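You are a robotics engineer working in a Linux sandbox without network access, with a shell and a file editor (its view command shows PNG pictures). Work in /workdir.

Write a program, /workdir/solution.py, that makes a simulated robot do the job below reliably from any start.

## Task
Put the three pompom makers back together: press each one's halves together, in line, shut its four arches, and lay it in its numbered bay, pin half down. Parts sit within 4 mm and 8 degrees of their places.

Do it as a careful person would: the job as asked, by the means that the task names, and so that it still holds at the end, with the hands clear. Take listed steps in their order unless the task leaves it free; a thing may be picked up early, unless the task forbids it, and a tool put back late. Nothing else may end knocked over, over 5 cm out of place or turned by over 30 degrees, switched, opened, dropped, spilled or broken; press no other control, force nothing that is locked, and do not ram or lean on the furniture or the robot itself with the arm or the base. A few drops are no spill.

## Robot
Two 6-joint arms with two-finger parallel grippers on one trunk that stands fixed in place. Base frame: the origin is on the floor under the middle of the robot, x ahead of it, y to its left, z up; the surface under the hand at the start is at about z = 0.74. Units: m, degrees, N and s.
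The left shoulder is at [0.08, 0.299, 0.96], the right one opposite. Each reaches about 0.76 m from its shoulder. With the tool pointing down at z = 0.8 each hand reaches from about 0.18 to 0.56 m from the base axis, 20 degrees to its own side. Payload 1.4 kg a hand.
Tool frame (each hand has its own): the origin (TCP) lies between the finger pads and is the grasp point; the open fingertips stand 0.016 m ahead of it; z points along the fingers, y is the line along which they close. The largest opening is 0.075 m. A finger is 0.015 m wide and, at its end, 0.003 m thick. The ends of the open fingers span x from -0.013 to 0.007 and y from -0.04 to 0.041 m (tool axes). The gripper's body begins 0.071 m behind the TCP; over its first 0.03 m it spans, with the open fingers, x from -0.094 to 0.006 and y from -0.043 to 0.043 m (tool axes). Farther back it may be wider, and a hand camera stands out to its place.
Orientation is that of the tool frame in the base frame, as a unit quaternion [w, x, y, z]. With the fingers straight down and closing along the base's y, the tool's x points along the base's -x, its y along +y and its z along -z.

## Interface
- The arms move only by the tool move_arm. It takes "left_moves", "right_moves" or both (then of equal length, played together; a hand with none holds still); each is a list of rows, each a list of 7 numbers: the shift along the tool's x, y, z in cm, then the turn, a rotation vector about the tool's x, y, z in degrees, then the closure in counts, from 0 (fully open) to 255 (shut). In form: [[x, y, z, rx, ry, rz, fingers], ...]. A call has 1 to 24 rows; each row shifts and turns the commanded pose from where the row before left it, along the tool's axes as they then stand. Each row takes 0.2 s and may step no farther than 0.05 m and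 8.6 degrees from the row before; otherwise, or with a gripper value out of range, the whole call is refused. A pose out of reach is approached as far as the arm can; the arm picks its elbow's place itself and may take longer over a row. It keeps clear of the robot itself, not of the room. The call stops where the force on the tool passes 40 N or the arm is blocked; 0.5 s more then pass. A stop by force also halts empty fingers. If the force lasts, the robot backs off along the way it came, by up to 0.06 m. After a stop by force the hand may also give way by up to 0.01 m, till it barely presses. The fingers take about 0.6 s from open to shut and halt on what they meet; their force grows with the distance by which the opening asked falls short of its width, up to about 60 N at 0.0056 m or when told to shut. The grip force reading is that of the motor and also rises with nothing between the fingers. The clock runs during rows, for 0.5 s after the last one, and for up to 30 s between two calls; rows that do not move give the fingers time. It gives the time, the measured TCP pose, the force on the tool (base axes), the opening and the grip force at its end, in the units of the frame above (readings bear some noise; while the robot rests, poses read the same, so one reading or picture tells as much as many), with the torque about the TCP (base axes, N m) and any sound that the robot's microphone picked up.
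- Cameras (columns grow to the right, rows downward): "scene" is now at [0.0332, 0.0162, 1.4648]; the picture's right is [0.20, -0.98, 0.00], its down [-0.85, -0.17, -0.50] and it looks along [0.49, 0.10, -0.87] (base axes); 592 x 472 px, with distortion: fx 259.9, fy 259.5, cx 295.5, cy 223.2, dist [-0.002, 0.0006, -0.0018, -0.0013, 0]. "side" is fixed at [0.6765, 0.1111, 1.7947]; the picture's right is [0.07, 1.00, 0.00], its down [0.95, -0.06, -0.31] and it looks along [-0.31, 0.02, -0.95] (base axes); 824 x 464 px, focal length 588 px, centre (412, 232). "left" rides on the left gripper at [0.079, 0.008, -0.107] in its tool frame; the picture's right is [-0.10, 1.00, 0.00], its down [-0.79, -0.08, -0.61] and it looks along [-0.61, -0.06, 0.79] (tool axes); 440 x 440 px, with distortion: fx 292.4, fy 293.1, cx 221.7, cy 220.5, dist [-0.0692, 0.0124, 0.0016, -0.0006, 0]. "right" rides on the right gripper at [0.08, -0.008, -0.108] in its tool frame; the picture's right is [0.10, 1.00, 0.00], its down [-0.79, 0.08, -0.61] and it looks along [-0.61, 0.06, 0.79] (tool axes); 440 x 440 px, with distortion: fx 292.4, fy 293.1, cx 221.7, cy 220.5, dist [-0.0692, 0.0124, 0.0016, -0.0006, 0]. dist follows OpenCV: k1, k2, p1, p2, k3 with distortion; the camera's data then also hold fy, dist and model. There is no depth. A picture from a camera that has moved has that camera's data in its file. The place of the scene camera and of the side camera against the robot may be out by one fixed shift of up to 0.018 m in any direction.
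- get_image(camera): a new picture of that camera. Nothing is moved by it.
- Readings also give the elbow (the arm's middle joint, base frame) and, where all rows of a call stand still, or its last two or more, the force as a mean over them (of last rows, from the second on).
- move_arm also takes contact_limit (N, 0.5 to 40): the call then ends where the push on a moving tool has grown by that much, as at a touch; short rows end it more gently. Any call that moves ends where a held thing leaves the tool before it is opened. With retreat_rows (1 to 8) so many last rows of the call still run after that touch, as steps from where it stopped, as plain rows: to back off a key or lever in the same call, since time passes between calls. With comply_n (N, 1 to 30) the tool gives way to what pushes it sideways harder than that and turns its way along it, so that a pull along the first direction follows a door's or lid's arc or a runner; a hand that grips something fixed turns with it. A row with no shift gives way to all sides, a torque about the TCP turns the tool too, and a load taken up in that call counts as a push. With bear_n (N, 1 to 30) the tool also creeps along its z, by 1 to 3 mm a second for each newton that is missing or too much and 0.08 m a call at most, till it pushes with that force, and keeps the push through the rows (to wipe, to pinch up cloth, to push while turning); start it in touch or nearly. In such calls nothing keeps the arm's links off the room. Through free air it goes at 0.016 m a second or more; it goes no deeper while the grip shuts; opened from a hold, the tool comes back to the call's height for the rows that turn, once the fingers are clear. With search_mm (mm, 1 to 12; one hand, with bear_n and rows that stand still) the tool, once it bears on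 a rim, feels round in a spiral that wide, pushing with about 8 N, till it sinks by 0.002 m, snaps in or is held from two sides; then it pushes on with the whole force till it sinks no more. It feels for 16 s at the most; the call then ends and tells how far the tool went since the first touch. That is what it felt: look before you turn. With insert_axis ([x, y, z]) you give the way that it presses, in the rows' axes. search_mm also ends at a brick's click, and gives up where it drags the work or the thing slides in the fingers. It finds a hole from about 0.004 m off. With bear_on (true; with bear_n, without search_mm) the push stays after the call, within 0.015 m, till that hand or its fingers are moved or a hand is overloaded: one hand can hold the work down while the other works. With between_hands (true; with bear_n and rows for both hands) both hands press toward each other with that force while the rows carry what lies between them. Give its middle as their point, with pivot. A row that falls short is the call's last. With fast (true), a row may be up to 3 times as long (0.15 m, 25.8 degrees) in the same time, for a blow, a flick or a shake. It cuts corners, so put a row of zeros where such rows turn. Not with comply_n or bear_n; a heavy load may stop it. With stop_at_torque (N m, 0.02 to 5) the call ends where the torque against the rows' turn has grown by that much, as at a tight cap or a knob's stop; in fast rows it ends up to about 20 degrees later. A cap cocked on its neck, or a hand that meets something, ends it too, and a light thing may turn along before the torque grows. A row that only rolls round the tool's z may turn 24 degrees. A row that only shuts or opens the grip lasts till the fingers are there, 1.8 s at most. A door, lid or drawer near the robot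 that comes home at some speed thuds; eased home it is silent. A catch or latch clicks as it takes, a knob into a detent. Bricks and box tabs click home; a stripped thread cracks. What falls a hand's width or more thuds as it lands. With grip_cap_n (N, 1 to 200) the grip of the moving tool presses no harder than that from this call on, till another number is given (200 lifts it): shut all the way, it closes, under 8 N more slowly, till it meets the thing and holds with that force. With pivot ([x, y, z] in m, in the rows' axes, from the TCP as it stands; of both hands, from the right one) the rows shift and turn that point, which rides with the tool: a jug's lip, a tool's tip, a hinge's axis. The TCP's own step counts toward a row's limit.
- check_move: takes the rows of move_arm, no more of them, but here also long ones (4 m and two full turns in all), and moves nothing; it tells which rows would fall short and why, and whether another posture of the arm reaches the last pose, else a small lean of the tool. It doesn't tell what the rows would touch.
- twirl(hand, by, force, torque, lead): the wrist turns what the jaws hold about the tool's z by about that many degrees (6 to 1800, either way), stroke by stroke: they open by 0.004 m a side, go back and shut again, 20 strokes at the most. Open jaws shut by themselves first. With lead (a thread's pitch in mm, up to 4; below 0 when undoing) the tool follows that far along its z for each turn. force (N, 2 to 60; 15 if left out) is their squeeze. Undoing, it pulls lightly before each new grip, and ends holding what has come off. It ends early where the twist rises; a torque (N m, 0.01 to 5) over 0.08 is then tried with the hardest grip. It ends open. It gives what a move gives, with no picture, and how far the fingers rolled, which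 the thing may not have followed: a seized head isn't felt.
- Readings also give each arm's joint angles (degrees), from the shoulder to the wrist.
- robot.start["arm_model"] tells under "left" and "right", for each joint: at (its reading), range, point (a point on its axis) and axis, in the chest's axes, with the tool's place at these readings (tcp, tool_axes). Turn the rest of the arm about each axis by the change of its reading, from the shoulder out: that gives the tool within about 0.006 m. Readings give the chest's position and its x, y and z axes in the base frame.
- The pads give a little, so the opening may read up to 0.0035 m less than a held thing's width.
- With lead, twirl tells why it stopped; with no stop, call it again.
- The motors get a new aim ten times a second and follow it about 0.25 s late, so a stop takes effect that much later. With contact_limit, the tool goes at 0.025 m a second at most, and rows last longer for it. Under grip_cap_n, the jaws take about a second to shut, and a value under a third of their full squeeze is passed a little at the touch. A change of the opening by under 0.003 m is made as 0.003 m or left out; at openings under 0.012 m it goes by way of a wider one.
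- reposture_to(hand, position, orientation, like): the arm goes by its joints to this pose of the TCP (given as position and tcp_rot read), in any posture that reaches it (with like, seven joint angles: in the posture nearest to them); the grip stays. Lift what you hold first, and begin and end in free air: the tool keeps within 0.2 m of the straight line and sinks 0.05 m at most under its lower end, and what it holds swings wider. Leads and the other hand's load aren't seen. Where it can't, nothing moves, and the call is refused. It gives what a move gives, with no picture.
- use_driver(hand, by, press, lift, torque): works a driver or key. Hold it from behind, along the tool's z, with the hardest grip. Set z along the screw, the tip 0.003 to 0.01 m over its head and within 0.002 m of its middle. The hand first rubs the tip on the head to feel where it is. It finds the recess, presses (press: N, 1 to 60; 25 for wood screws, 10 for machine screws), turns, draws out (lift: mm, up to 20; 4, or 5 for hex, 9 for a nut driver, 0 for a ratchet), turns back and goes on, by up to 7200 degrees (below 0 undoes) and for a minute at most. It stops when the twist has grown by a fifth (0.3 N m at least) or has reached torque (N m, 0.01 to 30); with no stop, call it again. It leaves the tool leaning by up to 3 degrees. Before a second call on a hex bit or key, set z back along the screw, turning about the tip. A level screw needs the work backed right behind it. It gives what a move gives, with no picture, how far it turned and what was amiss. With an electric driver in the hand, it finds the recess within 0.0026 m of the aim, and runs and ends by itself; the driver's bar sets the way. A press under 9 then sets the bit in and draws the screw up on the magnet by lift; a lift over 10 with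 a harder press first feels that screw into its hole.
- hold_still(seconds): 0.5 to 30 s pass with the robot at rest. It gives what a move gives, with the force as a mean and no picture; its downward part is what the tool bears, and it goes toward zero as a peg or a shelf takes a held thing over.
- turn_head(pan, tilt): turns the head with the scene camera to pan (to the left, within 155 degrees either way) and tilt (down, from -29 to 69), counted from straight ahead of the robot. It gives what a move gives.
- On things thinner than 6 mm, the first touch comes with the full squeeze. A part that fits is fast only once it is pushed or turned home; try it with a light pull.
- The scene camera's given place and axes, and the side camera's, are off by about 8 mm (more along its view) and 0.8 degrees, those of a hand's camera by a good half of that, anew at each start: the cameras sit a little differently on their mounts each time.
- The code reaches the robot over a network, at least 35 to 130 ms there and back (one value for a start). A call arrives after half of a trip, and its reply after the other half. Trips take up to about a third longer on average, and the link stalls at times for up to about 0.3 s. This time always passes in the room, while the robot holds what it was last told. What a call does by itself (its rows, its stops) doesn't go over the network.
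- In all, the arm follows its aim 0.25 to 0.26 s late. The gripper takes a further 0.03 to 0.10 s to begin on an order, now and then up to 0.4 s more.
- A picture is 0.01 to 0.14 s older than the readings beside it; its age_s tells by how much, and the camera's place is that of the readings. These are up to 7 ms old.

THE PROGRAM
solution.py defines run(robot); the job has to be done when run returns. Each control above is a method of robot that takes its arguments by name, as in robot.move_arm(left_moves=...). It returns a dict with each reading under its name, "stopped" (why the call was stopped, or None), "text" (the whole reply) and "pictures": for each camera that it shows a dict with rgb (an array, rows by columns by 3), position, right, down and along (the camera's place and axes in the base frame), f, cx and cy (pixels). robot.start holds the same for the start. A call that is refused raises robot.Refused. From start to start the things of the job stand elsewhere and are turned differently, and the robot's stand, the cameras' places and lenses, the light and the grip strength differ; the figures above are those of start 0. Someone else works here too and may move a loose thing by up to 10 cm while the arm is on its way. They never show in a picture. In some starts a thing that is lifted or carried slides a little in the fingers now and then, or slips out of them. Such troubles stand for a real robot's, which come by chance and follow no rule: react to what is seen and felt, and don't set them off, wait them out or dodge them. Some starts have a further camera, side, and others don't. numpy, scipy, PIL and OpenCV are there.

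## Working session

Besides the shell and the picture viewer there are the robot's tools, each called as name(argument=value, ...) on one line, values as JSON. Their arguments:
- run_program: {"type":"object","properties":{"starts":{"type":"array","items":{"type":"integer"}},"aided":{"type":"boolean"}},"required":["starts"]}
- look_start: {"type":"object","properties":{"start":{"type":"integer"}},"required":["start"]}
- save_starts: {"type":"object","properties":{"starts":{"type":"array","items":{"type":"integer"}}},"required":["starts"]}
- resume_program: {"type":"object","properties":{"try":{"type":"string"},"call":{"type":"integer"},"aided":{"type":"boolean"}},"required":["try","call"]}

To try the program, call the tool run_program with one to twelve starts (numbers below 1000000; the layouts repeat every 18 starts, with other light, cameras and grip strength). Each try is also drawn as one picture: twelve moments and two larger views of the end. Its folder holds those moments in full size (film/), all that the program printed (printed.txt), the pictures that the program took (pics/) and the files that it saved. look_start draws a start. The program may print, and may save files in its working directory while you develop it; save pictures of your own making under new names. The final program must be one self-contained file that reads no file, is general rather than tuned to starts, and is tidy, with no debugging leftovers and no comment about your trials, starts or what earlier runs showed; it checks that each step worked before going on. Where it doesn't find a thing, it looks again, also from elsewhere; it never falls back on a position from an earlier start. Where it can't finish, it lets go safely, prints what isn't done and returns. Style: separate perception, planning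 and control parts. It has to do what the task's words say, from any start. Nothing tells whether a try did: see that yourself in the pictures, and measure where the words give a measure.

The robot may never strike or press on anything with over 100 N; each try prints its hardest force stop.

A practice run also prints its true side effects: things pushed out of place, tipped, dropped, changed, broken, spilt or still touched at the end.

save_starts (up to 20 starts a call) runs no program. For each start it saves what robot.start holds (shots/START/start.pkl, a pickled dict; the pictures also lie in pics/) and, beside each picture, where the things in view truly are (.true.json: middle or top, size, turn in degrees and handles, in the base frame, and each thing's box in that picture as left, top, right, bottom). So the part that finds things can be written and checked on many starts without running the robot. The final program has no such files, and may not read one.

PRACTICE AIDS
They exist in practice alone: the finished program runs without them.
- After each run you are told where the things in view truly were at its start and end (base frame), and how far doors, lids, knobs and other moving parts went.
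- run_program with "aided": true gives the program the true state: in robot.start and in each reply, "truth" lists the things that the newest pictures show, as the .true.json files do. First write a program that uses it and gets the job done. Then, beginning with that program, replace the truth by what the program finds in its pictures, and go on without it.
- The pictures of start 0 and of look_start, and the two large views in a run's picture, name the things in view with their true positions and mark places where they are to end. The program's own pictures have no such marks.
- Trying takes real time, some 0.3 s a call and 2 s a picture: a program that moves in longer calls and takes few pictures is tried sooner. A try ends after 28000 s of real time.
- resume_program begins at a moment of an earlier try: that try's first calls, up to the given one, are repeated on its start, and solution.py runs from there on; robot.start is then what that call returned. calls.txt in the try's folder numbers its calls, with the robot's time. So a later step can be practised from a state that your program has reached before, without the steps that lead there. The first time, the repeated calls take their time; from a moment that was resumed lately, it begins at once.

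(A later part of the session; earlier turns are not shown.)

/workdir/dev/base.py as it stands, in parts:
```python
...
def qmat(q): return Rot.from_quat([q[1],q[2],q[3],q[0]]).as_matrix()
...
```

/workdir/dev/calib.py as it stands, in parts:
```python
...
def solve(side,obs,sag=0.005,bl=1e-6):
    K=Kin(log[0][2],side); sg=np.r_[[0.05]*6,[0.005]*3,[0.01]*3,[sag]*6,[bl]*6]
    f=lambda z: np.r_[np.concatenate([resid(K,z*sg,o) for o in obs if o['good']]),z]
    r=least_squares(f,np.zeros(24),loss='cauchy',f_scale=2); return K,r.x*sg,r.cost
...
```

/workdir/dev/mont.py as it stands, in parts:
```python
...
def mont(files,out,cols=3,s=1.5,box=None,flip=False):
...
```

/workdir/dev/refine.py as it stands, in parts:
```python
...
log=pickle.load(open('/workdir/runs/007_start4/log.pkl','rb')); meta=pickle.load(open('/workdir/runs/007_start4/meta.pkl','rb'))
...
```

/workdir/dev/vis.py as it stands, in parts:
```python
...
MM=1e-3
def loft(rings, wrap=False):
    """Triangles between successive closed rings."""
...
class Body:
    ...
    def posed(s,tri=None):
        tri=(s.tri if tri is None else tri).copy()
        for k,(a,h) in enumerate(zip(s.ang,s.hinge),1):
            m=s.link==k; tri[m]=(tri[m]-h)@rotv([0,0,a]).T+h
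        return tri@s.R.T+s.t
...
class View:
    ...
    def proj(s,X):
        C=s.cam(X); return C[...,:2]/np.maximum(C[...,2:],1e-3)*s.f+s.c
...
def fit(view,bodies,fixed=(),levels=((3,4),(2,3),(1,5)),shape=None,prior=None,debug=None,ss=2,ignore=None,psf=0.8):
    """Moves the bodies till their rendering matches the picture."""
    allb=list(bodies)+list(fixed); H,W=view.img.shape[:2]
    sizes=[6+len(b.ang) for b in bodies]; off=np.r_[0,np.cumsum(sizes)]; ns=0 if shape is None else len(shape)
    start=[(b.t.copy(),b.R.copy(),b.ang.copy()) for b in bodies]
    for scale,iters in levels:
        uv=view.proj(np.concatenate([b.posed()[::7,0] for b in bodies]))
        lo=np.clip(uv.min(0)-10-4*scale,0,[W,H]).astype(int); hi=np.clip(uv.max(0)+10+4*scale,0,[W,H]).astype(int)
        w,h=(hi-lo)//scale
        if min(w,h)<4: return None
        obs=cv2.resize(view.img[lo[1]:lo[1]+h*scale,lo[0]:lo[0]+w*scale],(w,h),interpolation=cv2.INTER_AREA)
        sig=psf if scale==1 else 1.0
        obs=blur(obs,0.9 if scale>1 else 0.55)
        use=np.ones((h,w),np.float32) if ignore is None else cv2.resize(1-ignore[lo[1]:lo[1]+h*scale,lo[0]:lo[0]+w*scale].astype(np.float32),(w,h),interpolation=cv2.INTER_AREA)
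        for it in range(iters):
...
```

View /workdir/tmp/a.png

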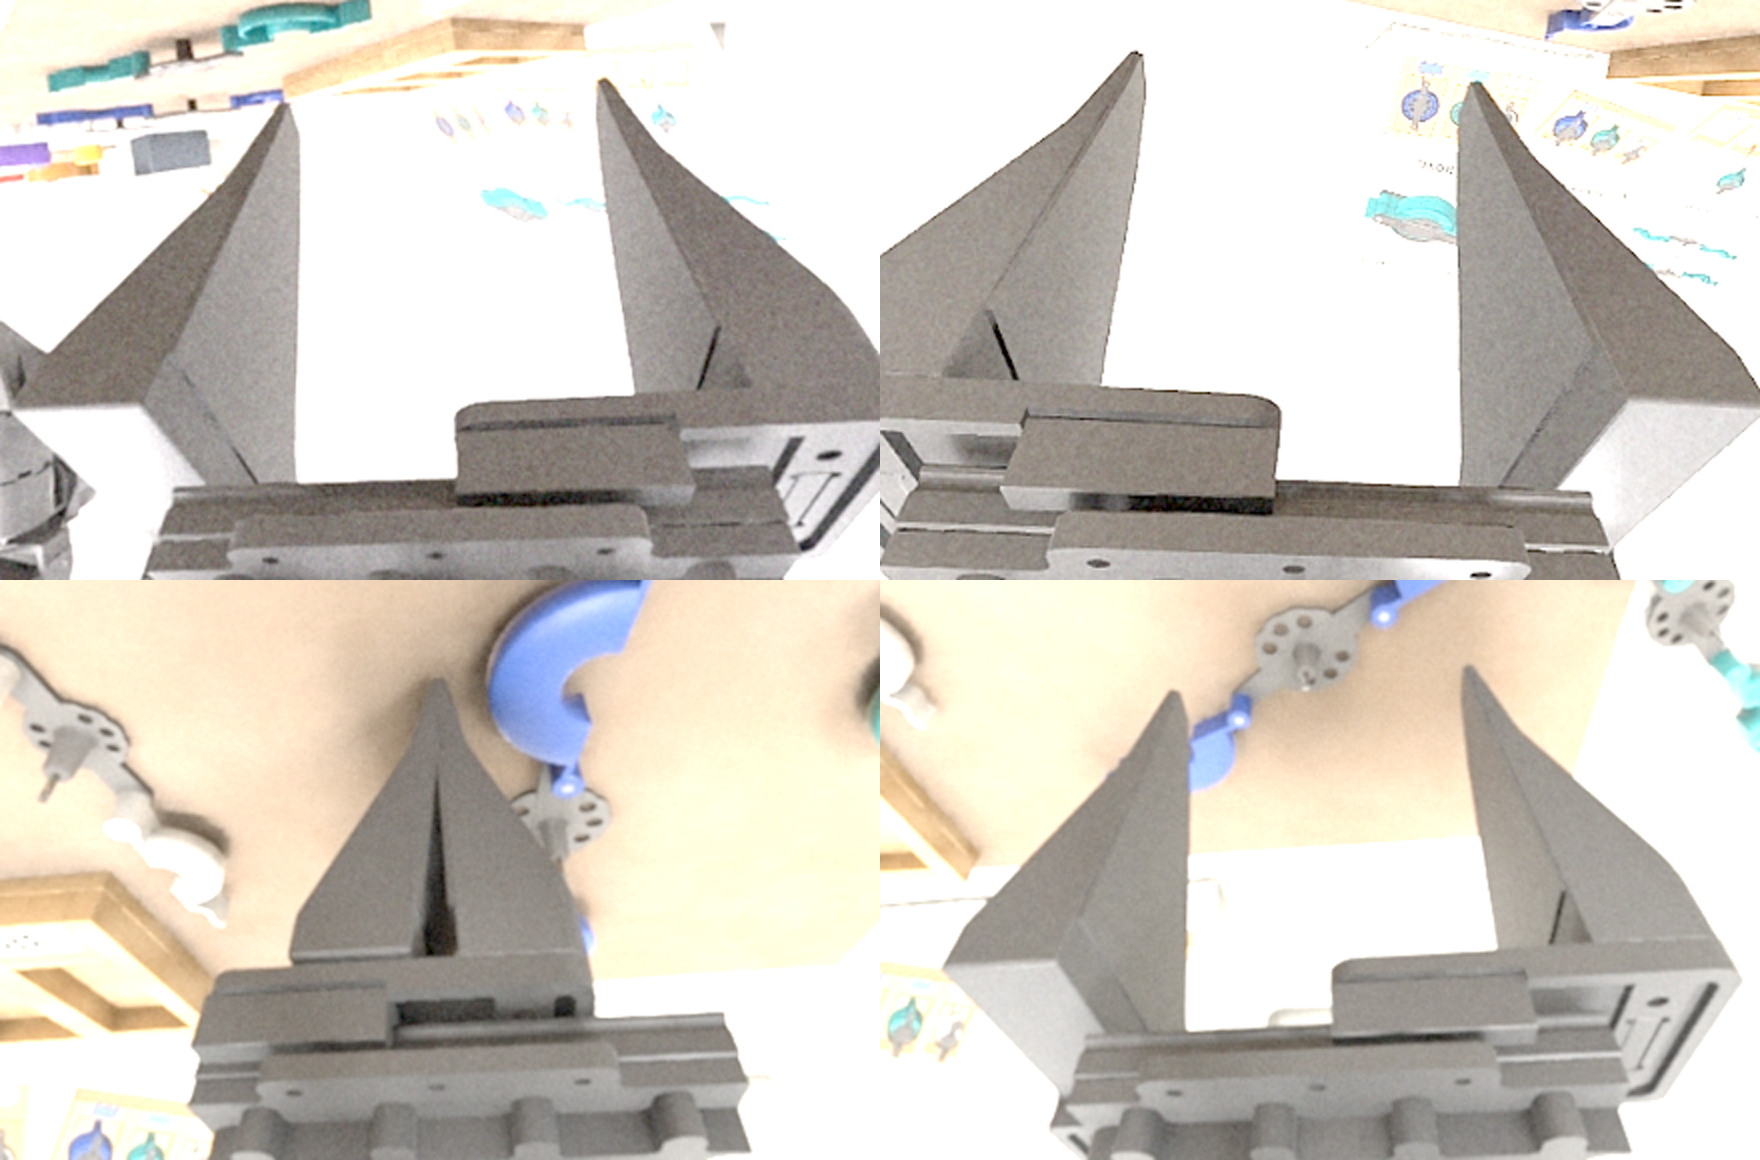

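```bash
cd /workdir; cat >> dev/vis.py <<'E'
F0=dict(zt=16,xp0=1,xp1=8,xm0=-6,xm1=-35,in0=0,in1=2,t0=1.5,t1=3,t2=5,t3=11,t4=20,z1=13,z2=3,z3=-20,cut=2)
def finger_mesh(gap,F):
    g=type('G',(),F); zs=np.array([g.zt,g.z1,g.z2,g.z3,-48]); f=(16-zs)/64
    xp,xm,yi=g.xp0+(g.xp1-g.xp0)*f,g.xm0+(g.xm1-g.xm0)*f,g.in0+(g.in1-g.in0)*f
    xp[0]-=g.cut/2; xm[0]+=g.cut/2
    yo=yi+[g.t0,g.t1,g.t2,g.t3,g.t4]
    one=loft([[(a,c,z),(b,c,z),(b,d,z),(a,d,z)] for a,b,c,d,z in zip(xp,xm,yi,yo,zs)])*MM+[0,gap/2,0]
    tri=np.concatenate([one,(one*[1,-1,1])[:,::-1]])
    return tri,np.zeros(len(tri),int),np.zeros(len(tri),int),np.zeros((0,3))
E
cat > dev/fing.py <<'E'
import sys; sys.path.insert(0,'/workdir/dev')
from refine import *
data=[]
def add(l,side,ns,tag):
    K=None
    for n,(a,kw,rep) in enumerate(l):
        if side+'_finger_gap' in rep: last=rep
        if n in ns: data.append(dict(v=View(rep['pictures'][side]),gap=last[side+'_finger_gap'],p=np.array(last[side+'_position']),R=qmat(last[side+'_tcp_rot']),tag=tag+side[0]))
for s in range(18):
    st=pickle.load(open(f'/workdir/shots/{s}/start.pkl','rb'))
    for side in ('left','right'):
        if side in st['pictures']: add([(0,0,st)],side,(0,),str(s))
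add(pickle.load(open('/workdir/runs/003_start0/log.pkl','rb')),'right',(2,4,13),'r3')
add(pickle.load(open('/workdir/runs/008_start0/log.pkl','rb')),'left',(3,5,11,35),'r8')
add(log,'left',(meta[3][0],meta[21][0]),'r7'); add(log,'right',(meta[38][0],meta[60][0]),'r7')
def bodymask(d,b):
    box=np.array([[x,y,z] for x in(-.05,.012) for y in(-.08,.08) for z in(-.038,-.07)])
    m=np.zeros((440,440),np.uint8); cv2.fillConvexPoly(m,cv2.convexHull(d['v'].proj(box@b.R.T+b.t).astype(np.int32)),1); return m>0
F=dict(F0); names=[k for k in F if k!='zt']
for d in data: d['pose']=(d['R'],d['p'])
for rnd in range(14):
    H=np.zeros((len(names),)*2); g=np.zeros(len(names)); sc=[]; ims=[]; ds=[]
    for d in data:
        mesh=finger_mesh(d['gap'],F); sh=[mesh[0]+(finger_mesh(d['gap'],{**F,k:F[k]+.05})[0]-mesh[0])*20 for k in names]
        b=Body(mesh,*d['pose']); dbg={}; pr=[np.r_[[.004]*3,[.001]*3]]
        fit(d['v'],[b],levels=((6,5),(3,5),(1,4)) if rnd<3 else ((1,3),),ignore=bodymask(d,b),prior=pr)
        r=fit(d['v'],[b],levels=((2 if rnd<3 else 1,1),),ignore=bodymask(d,b),debug=dbg,shape=sh,prior=pr); d['pose']=(d['R'],b.t); sc.append(r[0])
        h,gg=dbg['H'],dbg['g']; A=np.linalg.solve(h[:6,:6]+np.diag([1e4]*3+[1e4]*3),h[:6,6:]); H+=h[6:,6:]-h[6:,:6]@A; g+=gg[6:]-A.T@gg[:6]
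        ds.append(d['R'].T@(b.t-d['p'])*1000); ims.append(np.vstack([np.clip((x/255)**.6*350,0,255).astype(np.uint8)[...,::-1] for x in (dbg['obs'],dbg['pred'])]))
    st=np.clip(np.linalg.solve(H+np.eye(len(names))*3,g)*1.3,-2,2)
    for k,e in zip(names,st): F[k]+=e
    print(rnd,np.mean(sc).round(4),np.abs(st).max().round(2),np.mean(ds[:-11],0),flush=True)
print({k:round(float(v),2) for k,v in F.items()})
for d,x,s in zip(data,ds,sc): print(d['tag'],d['gap'],x.round(1),s.round(3))
mont(ims[-11:-2:2]+ims[:1],'/workdir/tmp/a.png',3,1.3)
E
export OMP_NUM_THREADS=1 OPENBLAS_NUM_THREADS=1; time python dev/fing.py
```

```text
0 0.1033 2.0 [0.3254 0.1009 2.5176]
1 0.0843 2.0 [-3.0652  0.0123  5.9493]
2 0.0917 1.64 [-5.2042 -0.0471 10.5156]
3 0.0571 1.77 [-4.8312 -0.0217 11.7606]
4 0.0545 1.18 [-5.5036 -0.0185 13.0031]
5 0.0549 1.0 [-6.3841 -0.0254 14.672 ]
6 0.0562 0.97 [-7.2553 -0.0324 16.3031]
7 0.0577 0.87 [-7.9718 -0.0369 17.7785]
8 0.059 1.19 [-8.6445 -0.0414 19.1546]
9 0.06 1.54 [-9.2759 -0.0451 20.443 ]
10 0.06 1.86 [-9.78   -0.0415 21.5676]
11 0.0597 1.9 [-10.1908  -0.0387  22.4781]
12 0.0587 1.87 [-10.4241  -0.0325  23.0452]
13 0.0582 1.47 [-10.6089  -0.025   23.3625]
{'zt': 16.0, 'xp0': 4.86, 'xp1': 10.83, 'xm0': -12.5, 'xm1': -35.91, 'in0': 7.39, 'in1': 3.15, 't0': 5.81, 't1': 0.24, 't2': 6.58, 't3': 6.54, 't4': 33.3, 'z1': 9.69, 'z2': -3.54, 'z3': -32.15, 'cut': 4.66}
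0l 0.0749 [-22.9  -4.7  30.1] 0.056
0r 0.0749 [-10.7  -0.3  20.5] 0.056
1l 0.0751 [-8.5 -3.9 22.2] 0.067
1r 0.0751 [-15.8  -2.1  25.4] 0.059
2l 0.0751 [-16.9  -3.9  30. ] 0.075
2r 0.0751 [-23.5   8.6  37.8] 0.057
3l 0.0749 [-3.  -4.6 15.4] 0.072
3r 0.0749 [-9.4  6.1 16.8] 0.05
4l 0.075 [-14.9  -2.5  20.6] 0.055
4r 0.075 [-5.9 -4.5 15.8] 0.049
5l 0.075 [-13.8   0.4  31.3] 0.05
5r 0.075 [-11.7  -1.6  21.7] 0.043
6l 0.075 [-24.6  -1.7  39.6] 0.049
6r 0.075 [-1.6  3.7 14.6] 0.055
7l 0.0749 [-10.8   4.4  27.7] 0.046
7r 0.0749 [-7.8 -1.9 18.6] 0.036
8l 0.075 [-2.2 -0.7 13.9] 0.064
8r 0.075 [-18.5   0.4  28.3] 0.046
9l 0.075 [-8.1 -5.4 17.6] 0.065
9r 0.075 [-9.   2.  21.7] 0.086
10l 0.075 [-4.1  1.1 20.4] 0.055
10r 0.075 [-6.3  4.6 23.8] 0.046
11l 0.0749 [-2.9  1.2 23.3] 0.05
11r 0.0749 [-8.2  7.2 17.9] 0.058
12l 0.075 [-8.8 -3.6 15. ] 0.051
12r 0.075 [-16.8  -4.6  35.2] 0.115
13l 0.0751 [-12.8  -5.4  24.3] 0.06
13r 0.0751 [-14.1   2.1  28.3] 0.057
14l 0.0749 [-7.2  4.2 22.7] 0.054
14r 0.0749 [-12.8  -8.3  23.9] 0.05
15l 0.0749 [-10.9  -5.5  25.5] 0.044
15r 0.0749 [-8.2  2.1 25.9] 0.047
16l 0.0749 [-7.1  1.1 20.5] 0.048
16r 0.0749 [-7.3  7.6 21.8] 0.045
17l 0.0749 [-2.6  4.1 18.9] 0.049
17r 0.0749 [-12.3   3.4  24. ] 0.048
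r3r 0.0652 [-13.8  -0.3  23.9] 0.035
r3r 0.0652 [-13.7  -0.2  24. ] 0.036
r3r 0.0414 [-18.1   0.   31.8] 0.101
r8l 0.0 [-50.3  -0.3  76.5] 0.059
r8l 0.0 [-68.7 -10.3  68.5] 0.032
r8l 0.0 [-78.6 -10.7  93.5] 0.045
r8l 0.0749 [-23.6  -5.1  30.4] 0.049
r7l 0.075 [-15.   -2.1  21. ] 0.092
r7l 0.075 [-13.5  -2.8  20.5] 0.076
r7r 0.075 [-5.3 -4.3 16.4] 0.089
r7r 0.075 [-4.9 -4.2 16.1] 0.107
real	1m11.083s
user	1m10.171s
sys	0m0.952s
```

View /workdir/tmp/a.png

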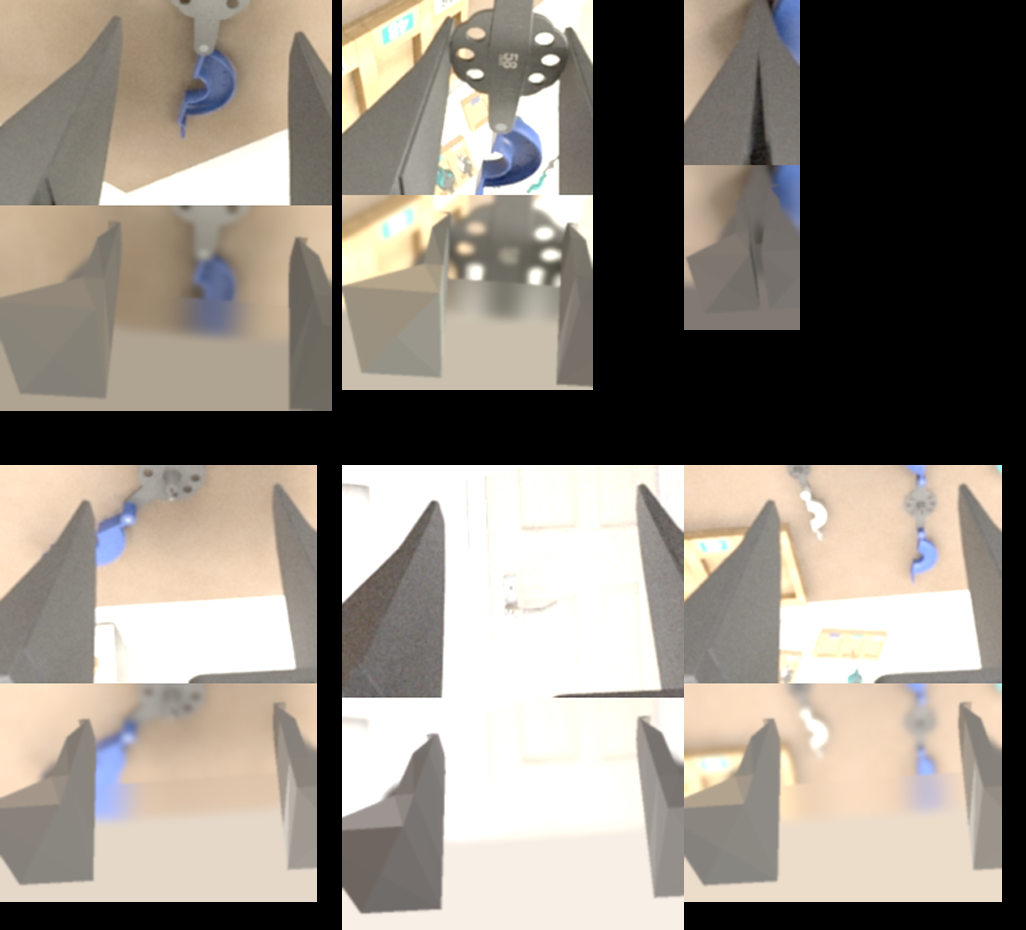

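```bash
cd /workdir; python - <<'E'
s=open('dev/vis.py').read()
a=s.index("F0=dict(")
s=s[:a]+'''F0=dict(zt=16,xp0=1,xp1=6,xm0=-5,xm1=-32,in0=0,in1=2,t0=2,t1=3,t2=4.5,t3=12,t4=21,t5=24,cut=2)
def finger_mesh(gap,F):
    g=type('G',(),F); zs=np.r_[g.zt,15,13,10,np.linspace(5,-60,14)]; f=(16-zs)/76
    xp,xm,yi=g.xp0+(g.xp1-g.xp0)*f,g.xm0+(g.xm1-g.xm0)*f,g.in0+(g.in1-g.in0)*f
    c=g.cut*np.r_[.5,.25,.08,[0]*15]; xp=xp-c; xm=xm+c
    yo=yi+np.interp(zs,[-60,-45,-20,0,13,16],[g.t5,g.t4,g.t3,g.t2,g.t1,g.t0])
    one=loft([[(a,c,z),((2*a+b)/3,c,z),((a+2*b)/3,c,z),(b,c,z),(b,d,z),(a,d,z),(a,(c+d)/2,z)] for a,b,c,d,z in zip(xp,xm,yi,yo,zs)])*MM+[0,gap/2,0]
    tri=np.concatenate([one,(one*[1,-1,1])[:,::-1]])
    return tri,np.zeros(len(tri),int),np.zeros(len(tri),int),np.zeros((0,3))
'''
s=s.replace("b.posed()[::7,0]","b.posed()[:,0]")
open('dev/vis.py','w').write(s)
s=open('dev/fing.py').read()
s=s.replace("for x in(-.05,.012) for y in(-.08,.08) for z in(-.038,-.07)","for x in(-.04,.012) for y in(-.08,.08) for z in(-.05-(x<0)*.025,-.08)").replace("if k!='zt'","if k not in('zt','in0')")
s=s.replace("h,gg=dbg['H'],dbg['g'];","h,gg=dbg['H'],dbg['g'].copy(); gg[:3]-=(b.t-d['p'])/.004**2;").replace("[1e4]*3+[1e4]*3","[1/.004**2]*3+[1e6]*3")
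open('dev/fing.py','w').write(s)
E
export OMP_NUM_THREADS=1 OPENBLAS_NUM_THREADS=1; time python dev/fing.py
```

```text
0 0.105 2.0 [-1.5825  0.003   8.5878]
1 0.085 2.0 [-1.7666  0.0117  6.4183]
2 0.0746 2.0 [-0.7099  0.0002  4.8191]
3 0.0444 2.0 [-0.2902  0.0031  4.6746]
4 0.0406 2.0 [-0.6793  0.0093  4.623 ]
5 0.0388 2.0 [-1.1015  0.0068  4.6905]
6 0.0374 2.0 [-1.3816  0.0006  4.6606]
7 0.0362 2.0 [-1.6168 -0.0054  4.6156]
8 0.035 2.0 [-1.8042 -0.0096  4.6056]
9 0.0342 1.71 [-1.8979 -0.0139  4.5477]
10 0.0339 1.06 [-1.8706 -0.015   4.476 ]
11 0.034 0.7 [-1.6912 -0.0122  4.3498]
12 0.0339 0.53 [-1.4711 -0.0121  4.1963]
13 0.0339 0.47 [-1.2583 -0.0116  4.029 ]
{'zt': 16.0, 'xp0': 7.01, 'xp1': 14.84, 'xm0': 0.34, 'xm1': -54.43, 'in0': 0.0, 'in1': -1.09, 't0': 3.6, 't1': 2.89, 't2': 4.1, 't3': 6.22, 't4': 14.04, 't5': 18.7, 'cut': 10.66}
0l 0.0749 [-12.2  -2.8  10.7] 0.034
0r 0.0749 [-1.8 -1.6  2.2] 0.029
1l 0.0751 [-0.  -2.   4.1] 0.041
1r 0.0751 [-6.  -3.1  6.2] 0.027
2l 0.0751 [-4.8 -0.7  6.6] 0.028
2r 0.0751 [-7.6  3.6 11.5] 0.035
3l 0.0749 [ 4.6 -2.4 -1.9] 0.038
3r 0.0749 [-0.5  3.7 -0.6] 0.026
4l 0.075 [-5.3 -0.9  2.2] 0.036
4r 0.075 [ 2.6 -5.1 -1.4] 0.036
5l 0.075 [-4.2  1.7 11.5] 0.029
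5r 0.075 [-2.5 -2.6  3.3] 0.025
6l 0.075 [-14.3  -0.2  19.3] 0.025
6r 0.075 [ 5.9  1.8 -3.2] 0.037
7l 0.0749 [-1.9  5.1  7.8] 0.037
7r 0.0749 [ 0.6 -2.8  0.8] 0.023
8l 0.075 [ 5.3  0.7 -3.3] 0.024
8r 0.075 [-8.1 -0.9  9. ] 0.028
9l 0.075 [ 0.2 -3.3  0.1] 0.042
9r 0.075 [ 5.2  2.4 -6.1] 0.033
10l 0.075 [3.7 2.3 2.4] 0.033
10r 0.075 [1.7 2.6 5.1] 0.025
11l 0.0749 [5.1 2.3 4.5] 0.033
11r 0.0749 [0.7 4.6 0.6] 0.039
12l 0.075 [ 0.  -1.4 -2. ] 0.032
12r 0.075 [-4.7 -6.2  6.5] 0.029
13l 0.0751 [-3.4 -3.2  5.4] 0.026
13r 0.0751 [-4.3  0.5  9.5] 0.035
14l 0.0749 [1.2 4.9 4.4] 0.024
14r 0.0749 [-3.5 -8.   4.9] 0.03
15l 0.0749 [-1.9 -3.3  6.5] 0.033
15r 0.0749 [0.3 0.5 6.4] 0.026
16l 0.0749 [1.3 2.1 2.3] 0.023
16r 0.0749 [1.1 5.  3.4] 0.023
17l 0.0749 [5.2 4.6 1. ] 0.024
17r 0.0749 [-2.9  1.6  5.1] 0.027
r3r 0.0652 [-2.4 -1.7  2.2] 0.024
r3r 0.0652 [-2.3 -1.6  2.5] 0.023
r3r 0.0414 [-0.9 -1.7  1.7] 0.057
r8l 0.0 [-52.4   1.6  83.5] 0.064
r8l 0.0 [ 17.6   0.7 -36.3] 0.071
r8l 0.0 [ 18.1   0.6 -36. ] 0.067
r8l 0.0749 [-12.5  -3.3  11. ] 0.03
r7l 0.075 [-5.4 -0.6  2.7] 0.04
r7l 0.075 [-4.  -1.2  2.4] 0.038
r7r 0.075 [ 2.9 -4.9 -1. ] 0.042
r7r 0.075 [ 3.2 -4.9 -1. ] 0.047
real	2m47.055s
user	2m42.832s
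sys	0m6.211s
```

View /workdir/tmp/a.png

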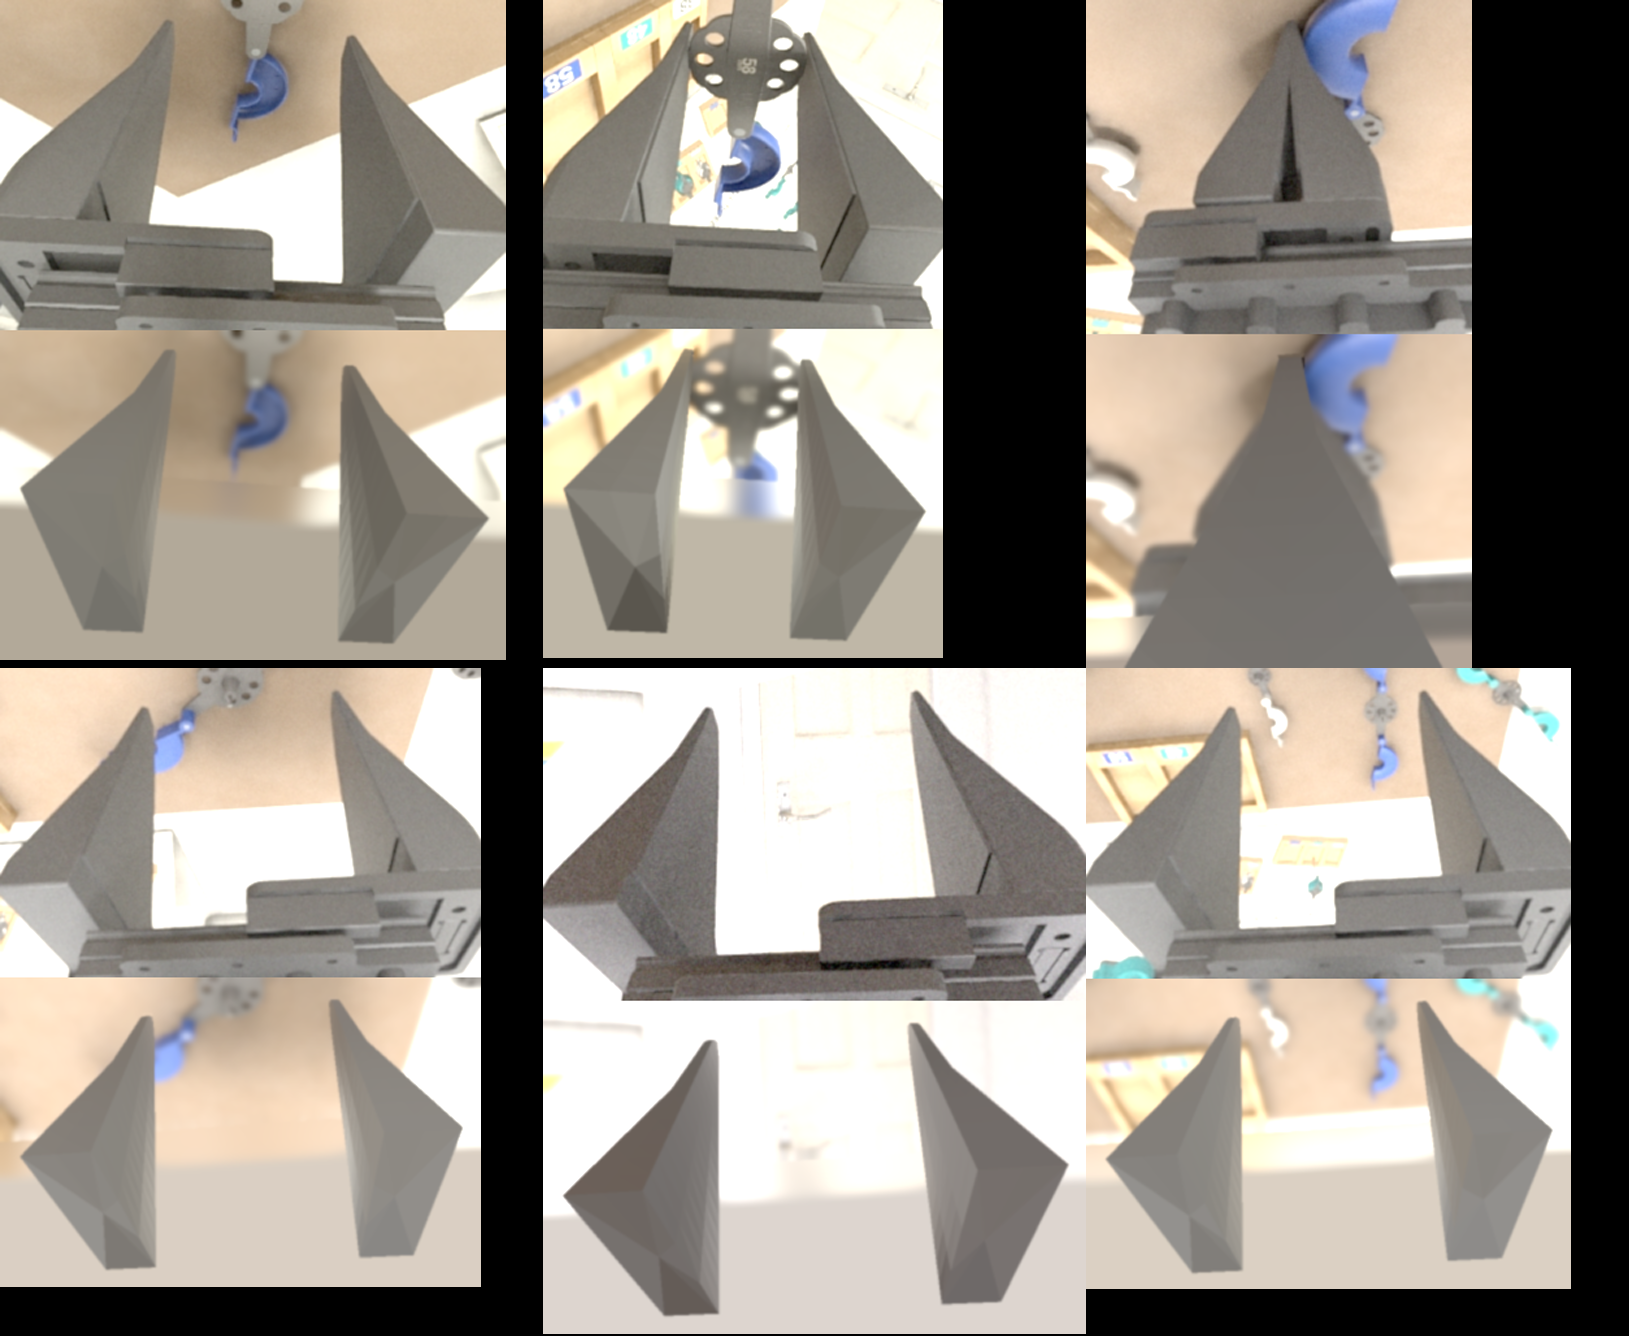

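```bash
cd /workdir; python - <<'E'
s=open('dev/vis.py').read()
a=s.index("F0=dict(")
s=s[:a]+'''F0=dict(xp0=3,xp1=8,xm0=-4,xm1=-36,t0=2,t1=3,t2=4.5,t3=10,t4=18,cut=2)
def finger_mesh(gap,F):
    g=type('G',(),F); zs=np.r_[16,15,13,10,np.linspace(5,-50,12)]; f=(16-zs)/66
    xp,xm,yi=g.xp0+(g.xp1-g.xp0)*f,g.xm0+(g.xm1-g.xm0)*f,0*f
    c=g.cut*np.r_[.5,.25,.08,[0]*13]; xp=xp-c; xm=xm+c
    yo=yi+np.interp(zs,[-50,-20,0,13,16],[g.t4,g.t3,g.t2,g.t1,g.t0])
    one=loft([[(a,c,z),((2*a+b)/3,c,z),((a+2*b)/3,c,z),(b,c,z),(b,d,z),(a,d,z),(a,(c+d)/2,z)] for a,b,c,d,z in zip(xp,xm,yi,yo,zs)])*MM+[0,gap/2,0]
    tri=np.concatenate([one,(one*[1,-1,1])[:,::-1]])
    return tri,np.zeros(len(tri),int),np.zeros(len(tri),int),np.zeros((0,3))
'''
open('dev/vis.py','w').write(s)
s=open('dev/fing.py').read()
s=s.replace("for x in(-.04,.012) for y in(-.08,.08) for z in(-.05-(x<0)*.025,-.08)","for x in(-.04,.007) for y in(-.1,.1) for z in(-.047-(x<0)*.03,-.08)").replace("(3,5,11,35)","(35,)").replace("range(14)","range(10)").replace("ds[:-11]","ds[:-8]").replace("ims[-11:-2:2]+ims[:1]","ims[-8:-2]").replace("for d,x,s in zip(data,ds,sc): print(d['tag'],d['gap'],x.round(1),s.round(3))","print(np.std(ds[:-8],0),np.round(ds[-8:],1))")
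open('dev/fing.py','w').write(s)
E
export OMP_NUM_THREADS=1 OPENBLAS_NUM_THREADS=1; time python dev/fing.py
```

```text
0 0.078 2.0 [0.624  0.0244 5.1267]
1 0.0584 2.0 [-0.6775 -0.013   5.6825]
2 0.0572 2.0 [-1.2787 -0.0105  5.6874]
3 0.0456 2.0 [-2.7756 -0.0198  6.4018]
4 0.0337 2.0 [-2.4285 -0.0069  6.3898]
5 0.0329 1.5 [-2.0647 -0.0086  6.1601]
6 0.0327 1.19 [-1.6861 -0.0107  5.8987]
7 0.0325 0.94 [-1.3581 -0.0097  5.6548]
8 0.0324 0.75 [-1.0709 -0.0091  5.4182]
9 0.0322 0.63 [-0.8313 -0.0064  5.2215]
{'xp0': 5.71, 'xp1': 12.05, 'xm0': 0.88, 'xm1': -51.0, 't0': 3.43, 't1': 3.38, 't2': 4.46, 't3': 6.49, 't4': 15.73, 'cut': 7.45}
[4.7761 3.3146 4.9421] [[ -2.1  -1.6   3.6]
 [ -2.   -1.5   3.9]
 [ -0.9  -1.6   3. ]
 [-12.2  -3.4  12.3]
 [ -5.   -0.7   4. ]
 [ -3.6  -1.3   3.5]
 [  3.4  -4.9   0.2]
 [  3.7  -4.8   0.2]]
real	1m26.468s
user	1m23.601s
sys	0m2.936s
```

View /workdir/tmp/a.png

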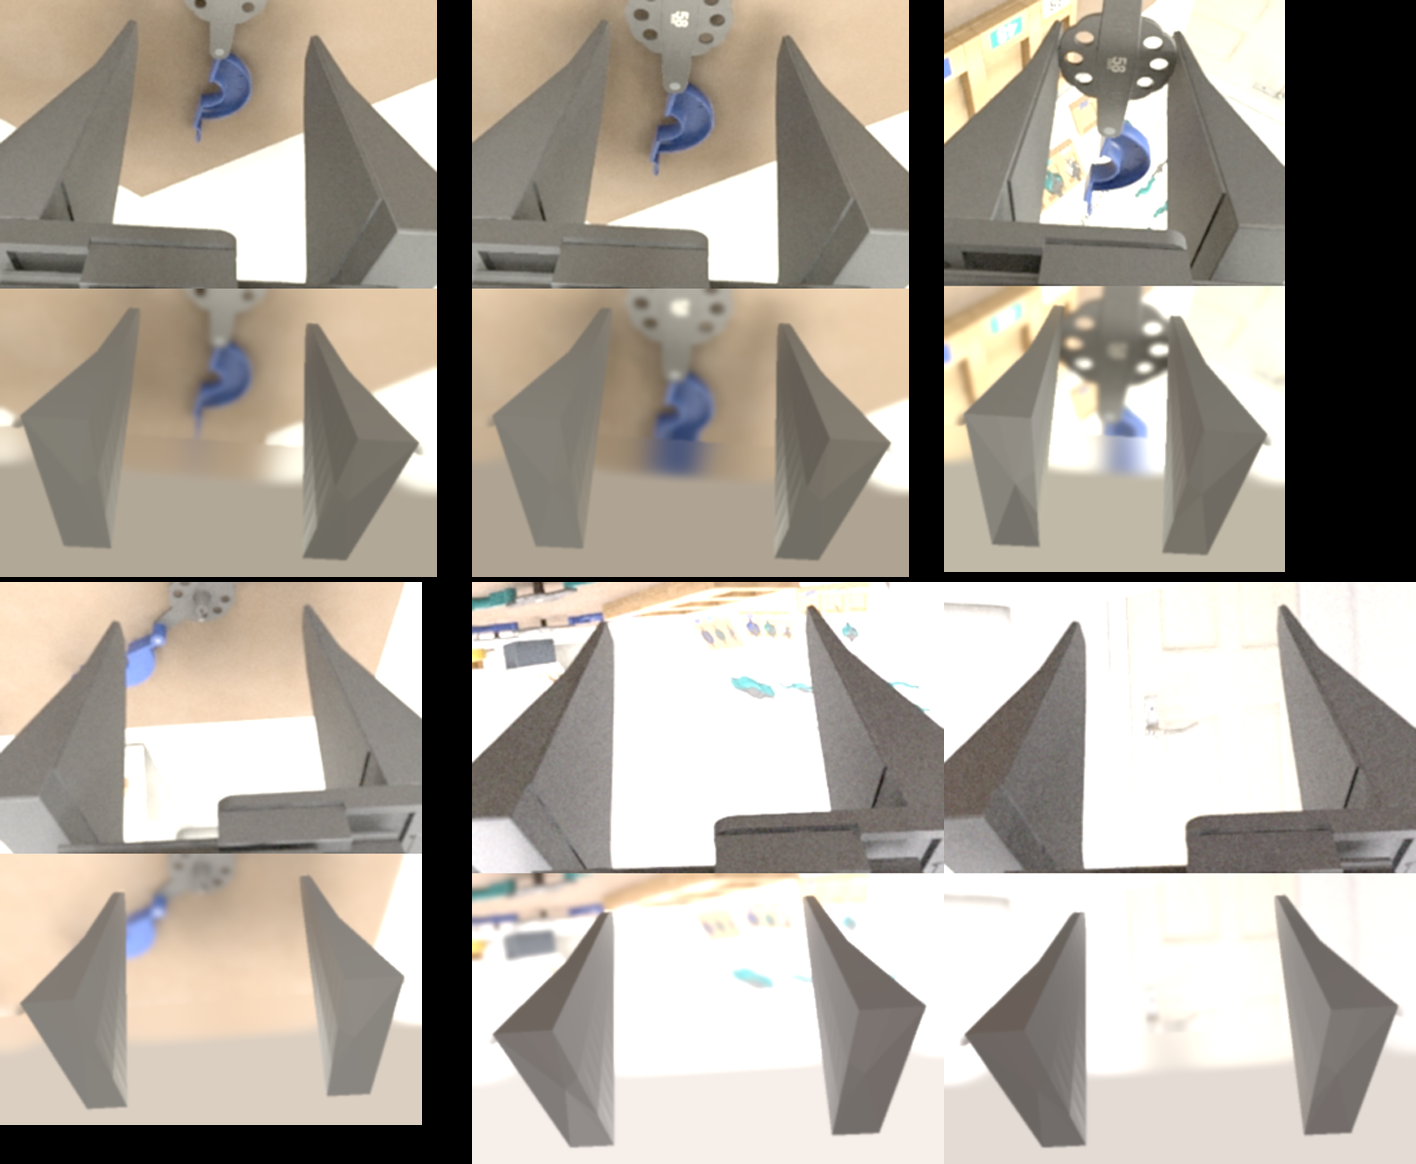

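```bash
cd /workdir; cat > dev/fing2.py <<'E'
exec(open('/workdir/dev/fing.py').read().split("F=dict(F0)")[0].replace("(35,)","(35,3,5,14)"))
F=dict(F0,xp0=3,xp1=10,xm0=-3,xm1=-42,t0=1.5,t1=2.7,t2=4,t3=7,t4=16,cut=4); names=list(F)
groups={}
for d in data: groups.setdefault(d['tag'].replace('r3','0').replace('r8','0').replace('r7','4'),[]).append(d)
off={k:np.zeros(3) for k in groups}
for k,ds in groups.items():
    d=ds[0]; b=Body(finger_mesh(d['gap'],F),d['R'],d['p']); fit(d['v'],[b],levels=((6,5),(3,5),(2,4)),ignore=bodymask(d,b),prior=[np.r_[[.004]*3,[.001]*3]]); off[k]=d['R'].T@(b.t-d['p'])
n=len(names); keys=list(groups)
for rnd in range(12):
    N=n+3*len(keys); H=np.zeros((N,N)); g=np.zeros(N); sc=[]; ims=[]
    for j,k in enumerate(keys):
      for d in groups[k]:
        mesh=finger_mesh(d['gap'],F); sh=[mesh[0]+(finger_mesh(d['gap'],{**F,q:F[q]+.05})[0]-mesh[0])*20 for q in names]
        b=Body(mesh,d['R'],d['p']+d['R']@off[k]); dbg={}
        r=fit(d['v'],[b],levels=((2 if rnd<4 else 1,1),),ignore=bodymask(d,b),debug=dbg,shape=sh); sc.append(r[0])
        T=np.zeros((6+n,N)); T[:3,n+3*j:n+3*j+3]=d['R']*MM; T[6:,:n]=np.eye(n); H+=T.T@dbg['H']@T; g+=T.T@dbg['g']
        if k in('0l','0r'): ims.append(np.vstack([np.clip((x/255)**.6*350,0,255).astype(np.uint8)[...,::-1][:150] for x in (dbg['obs'],dbg['pred'])]))
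    x=np.concatenate([off[k] for k in keys])*1000; M=np.tile(np.eye(3),len(keys))/len(keys)
    H[n:,n:]+=M.T@M*2000+np.eye(N-n)/16; g[n:]-=M.T@M@x*2000+x/16; H[:n,:n]+=np.eye(n)
    st=np.clip(np.linalg.solve(H,g)*1.2,-3,3)
    for q,e in zip(names,st): F[q]+=e
    for j,k in enumerate(keys): off[k]=off[k]+st[n+3*j:n+3*j+3]*MM
    print(rnd,np.mean(sc).round(4),np.abs(st).max().round(2),M@x,flush=True)
print({k:round(float(v),2) for k,v in F.items()}); print({k:(off[k]*1000).round(1) for k in ('0l','0r','4l','4r')})
mont(ims[1:4]+ims[-3:],'/workdir/tmp/a.png',3,1.6)
E
export OMP_NUM_THREADS=1 OPENBLAS_NUM_THREADS=1; time python dev/fing2.py
```

```text
0 0.066 3.0 [1.6688 0.0233 3.7217]
1 0.0683 3.0 [-0.3353  0.0107  0.7354]
2 0.0611 3.0 [ 0.0631  0.0017 -0.0624]
3 0.0606 1.72 [-0.015  -0.0047  0.0054]
4 0.0369 0.39 [ 0.0019 -0.0066 -0.0375]
5 0.0365 0.23 [-0.0003 -0.0057 -0.0109]
6 0.0363 0.36 [ 0.0001 -0.0052  0.0036]
7 0.0362 0.34 [ 0.     -0.0043  0.0164]
8 0.0362 0.39 [ 0.     -0.0034  0.0228]
9 0.0361 0.36 [ 0.     -0.0023  0.0287]
10 0.0361 0.31 [-0.     -0.0015  0.033 ]
11 0.0361 0.23 [ 0.     -0.0002  0.0341]
{'xp0': 8.23, 'xp1': 10.56, 'xm0': -5.25, 'xm1': -51.6, 't0': 0.4, 't1': 2.06, 't2': 3.34, 't3': 7.41, 't4': 19.01, 'cut': 8.9}
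{'0l': array([-11.1,  -2.7,   6.9]), '0r': array([-0.8, -1.6, -2. ]), '4l': array([-2.8, -1.3, -1.7]), '4r': array([ 4.1, -5. , -5.3])}
real	0m29.485s
user	0m28.225s
sys	0m1.526s
```

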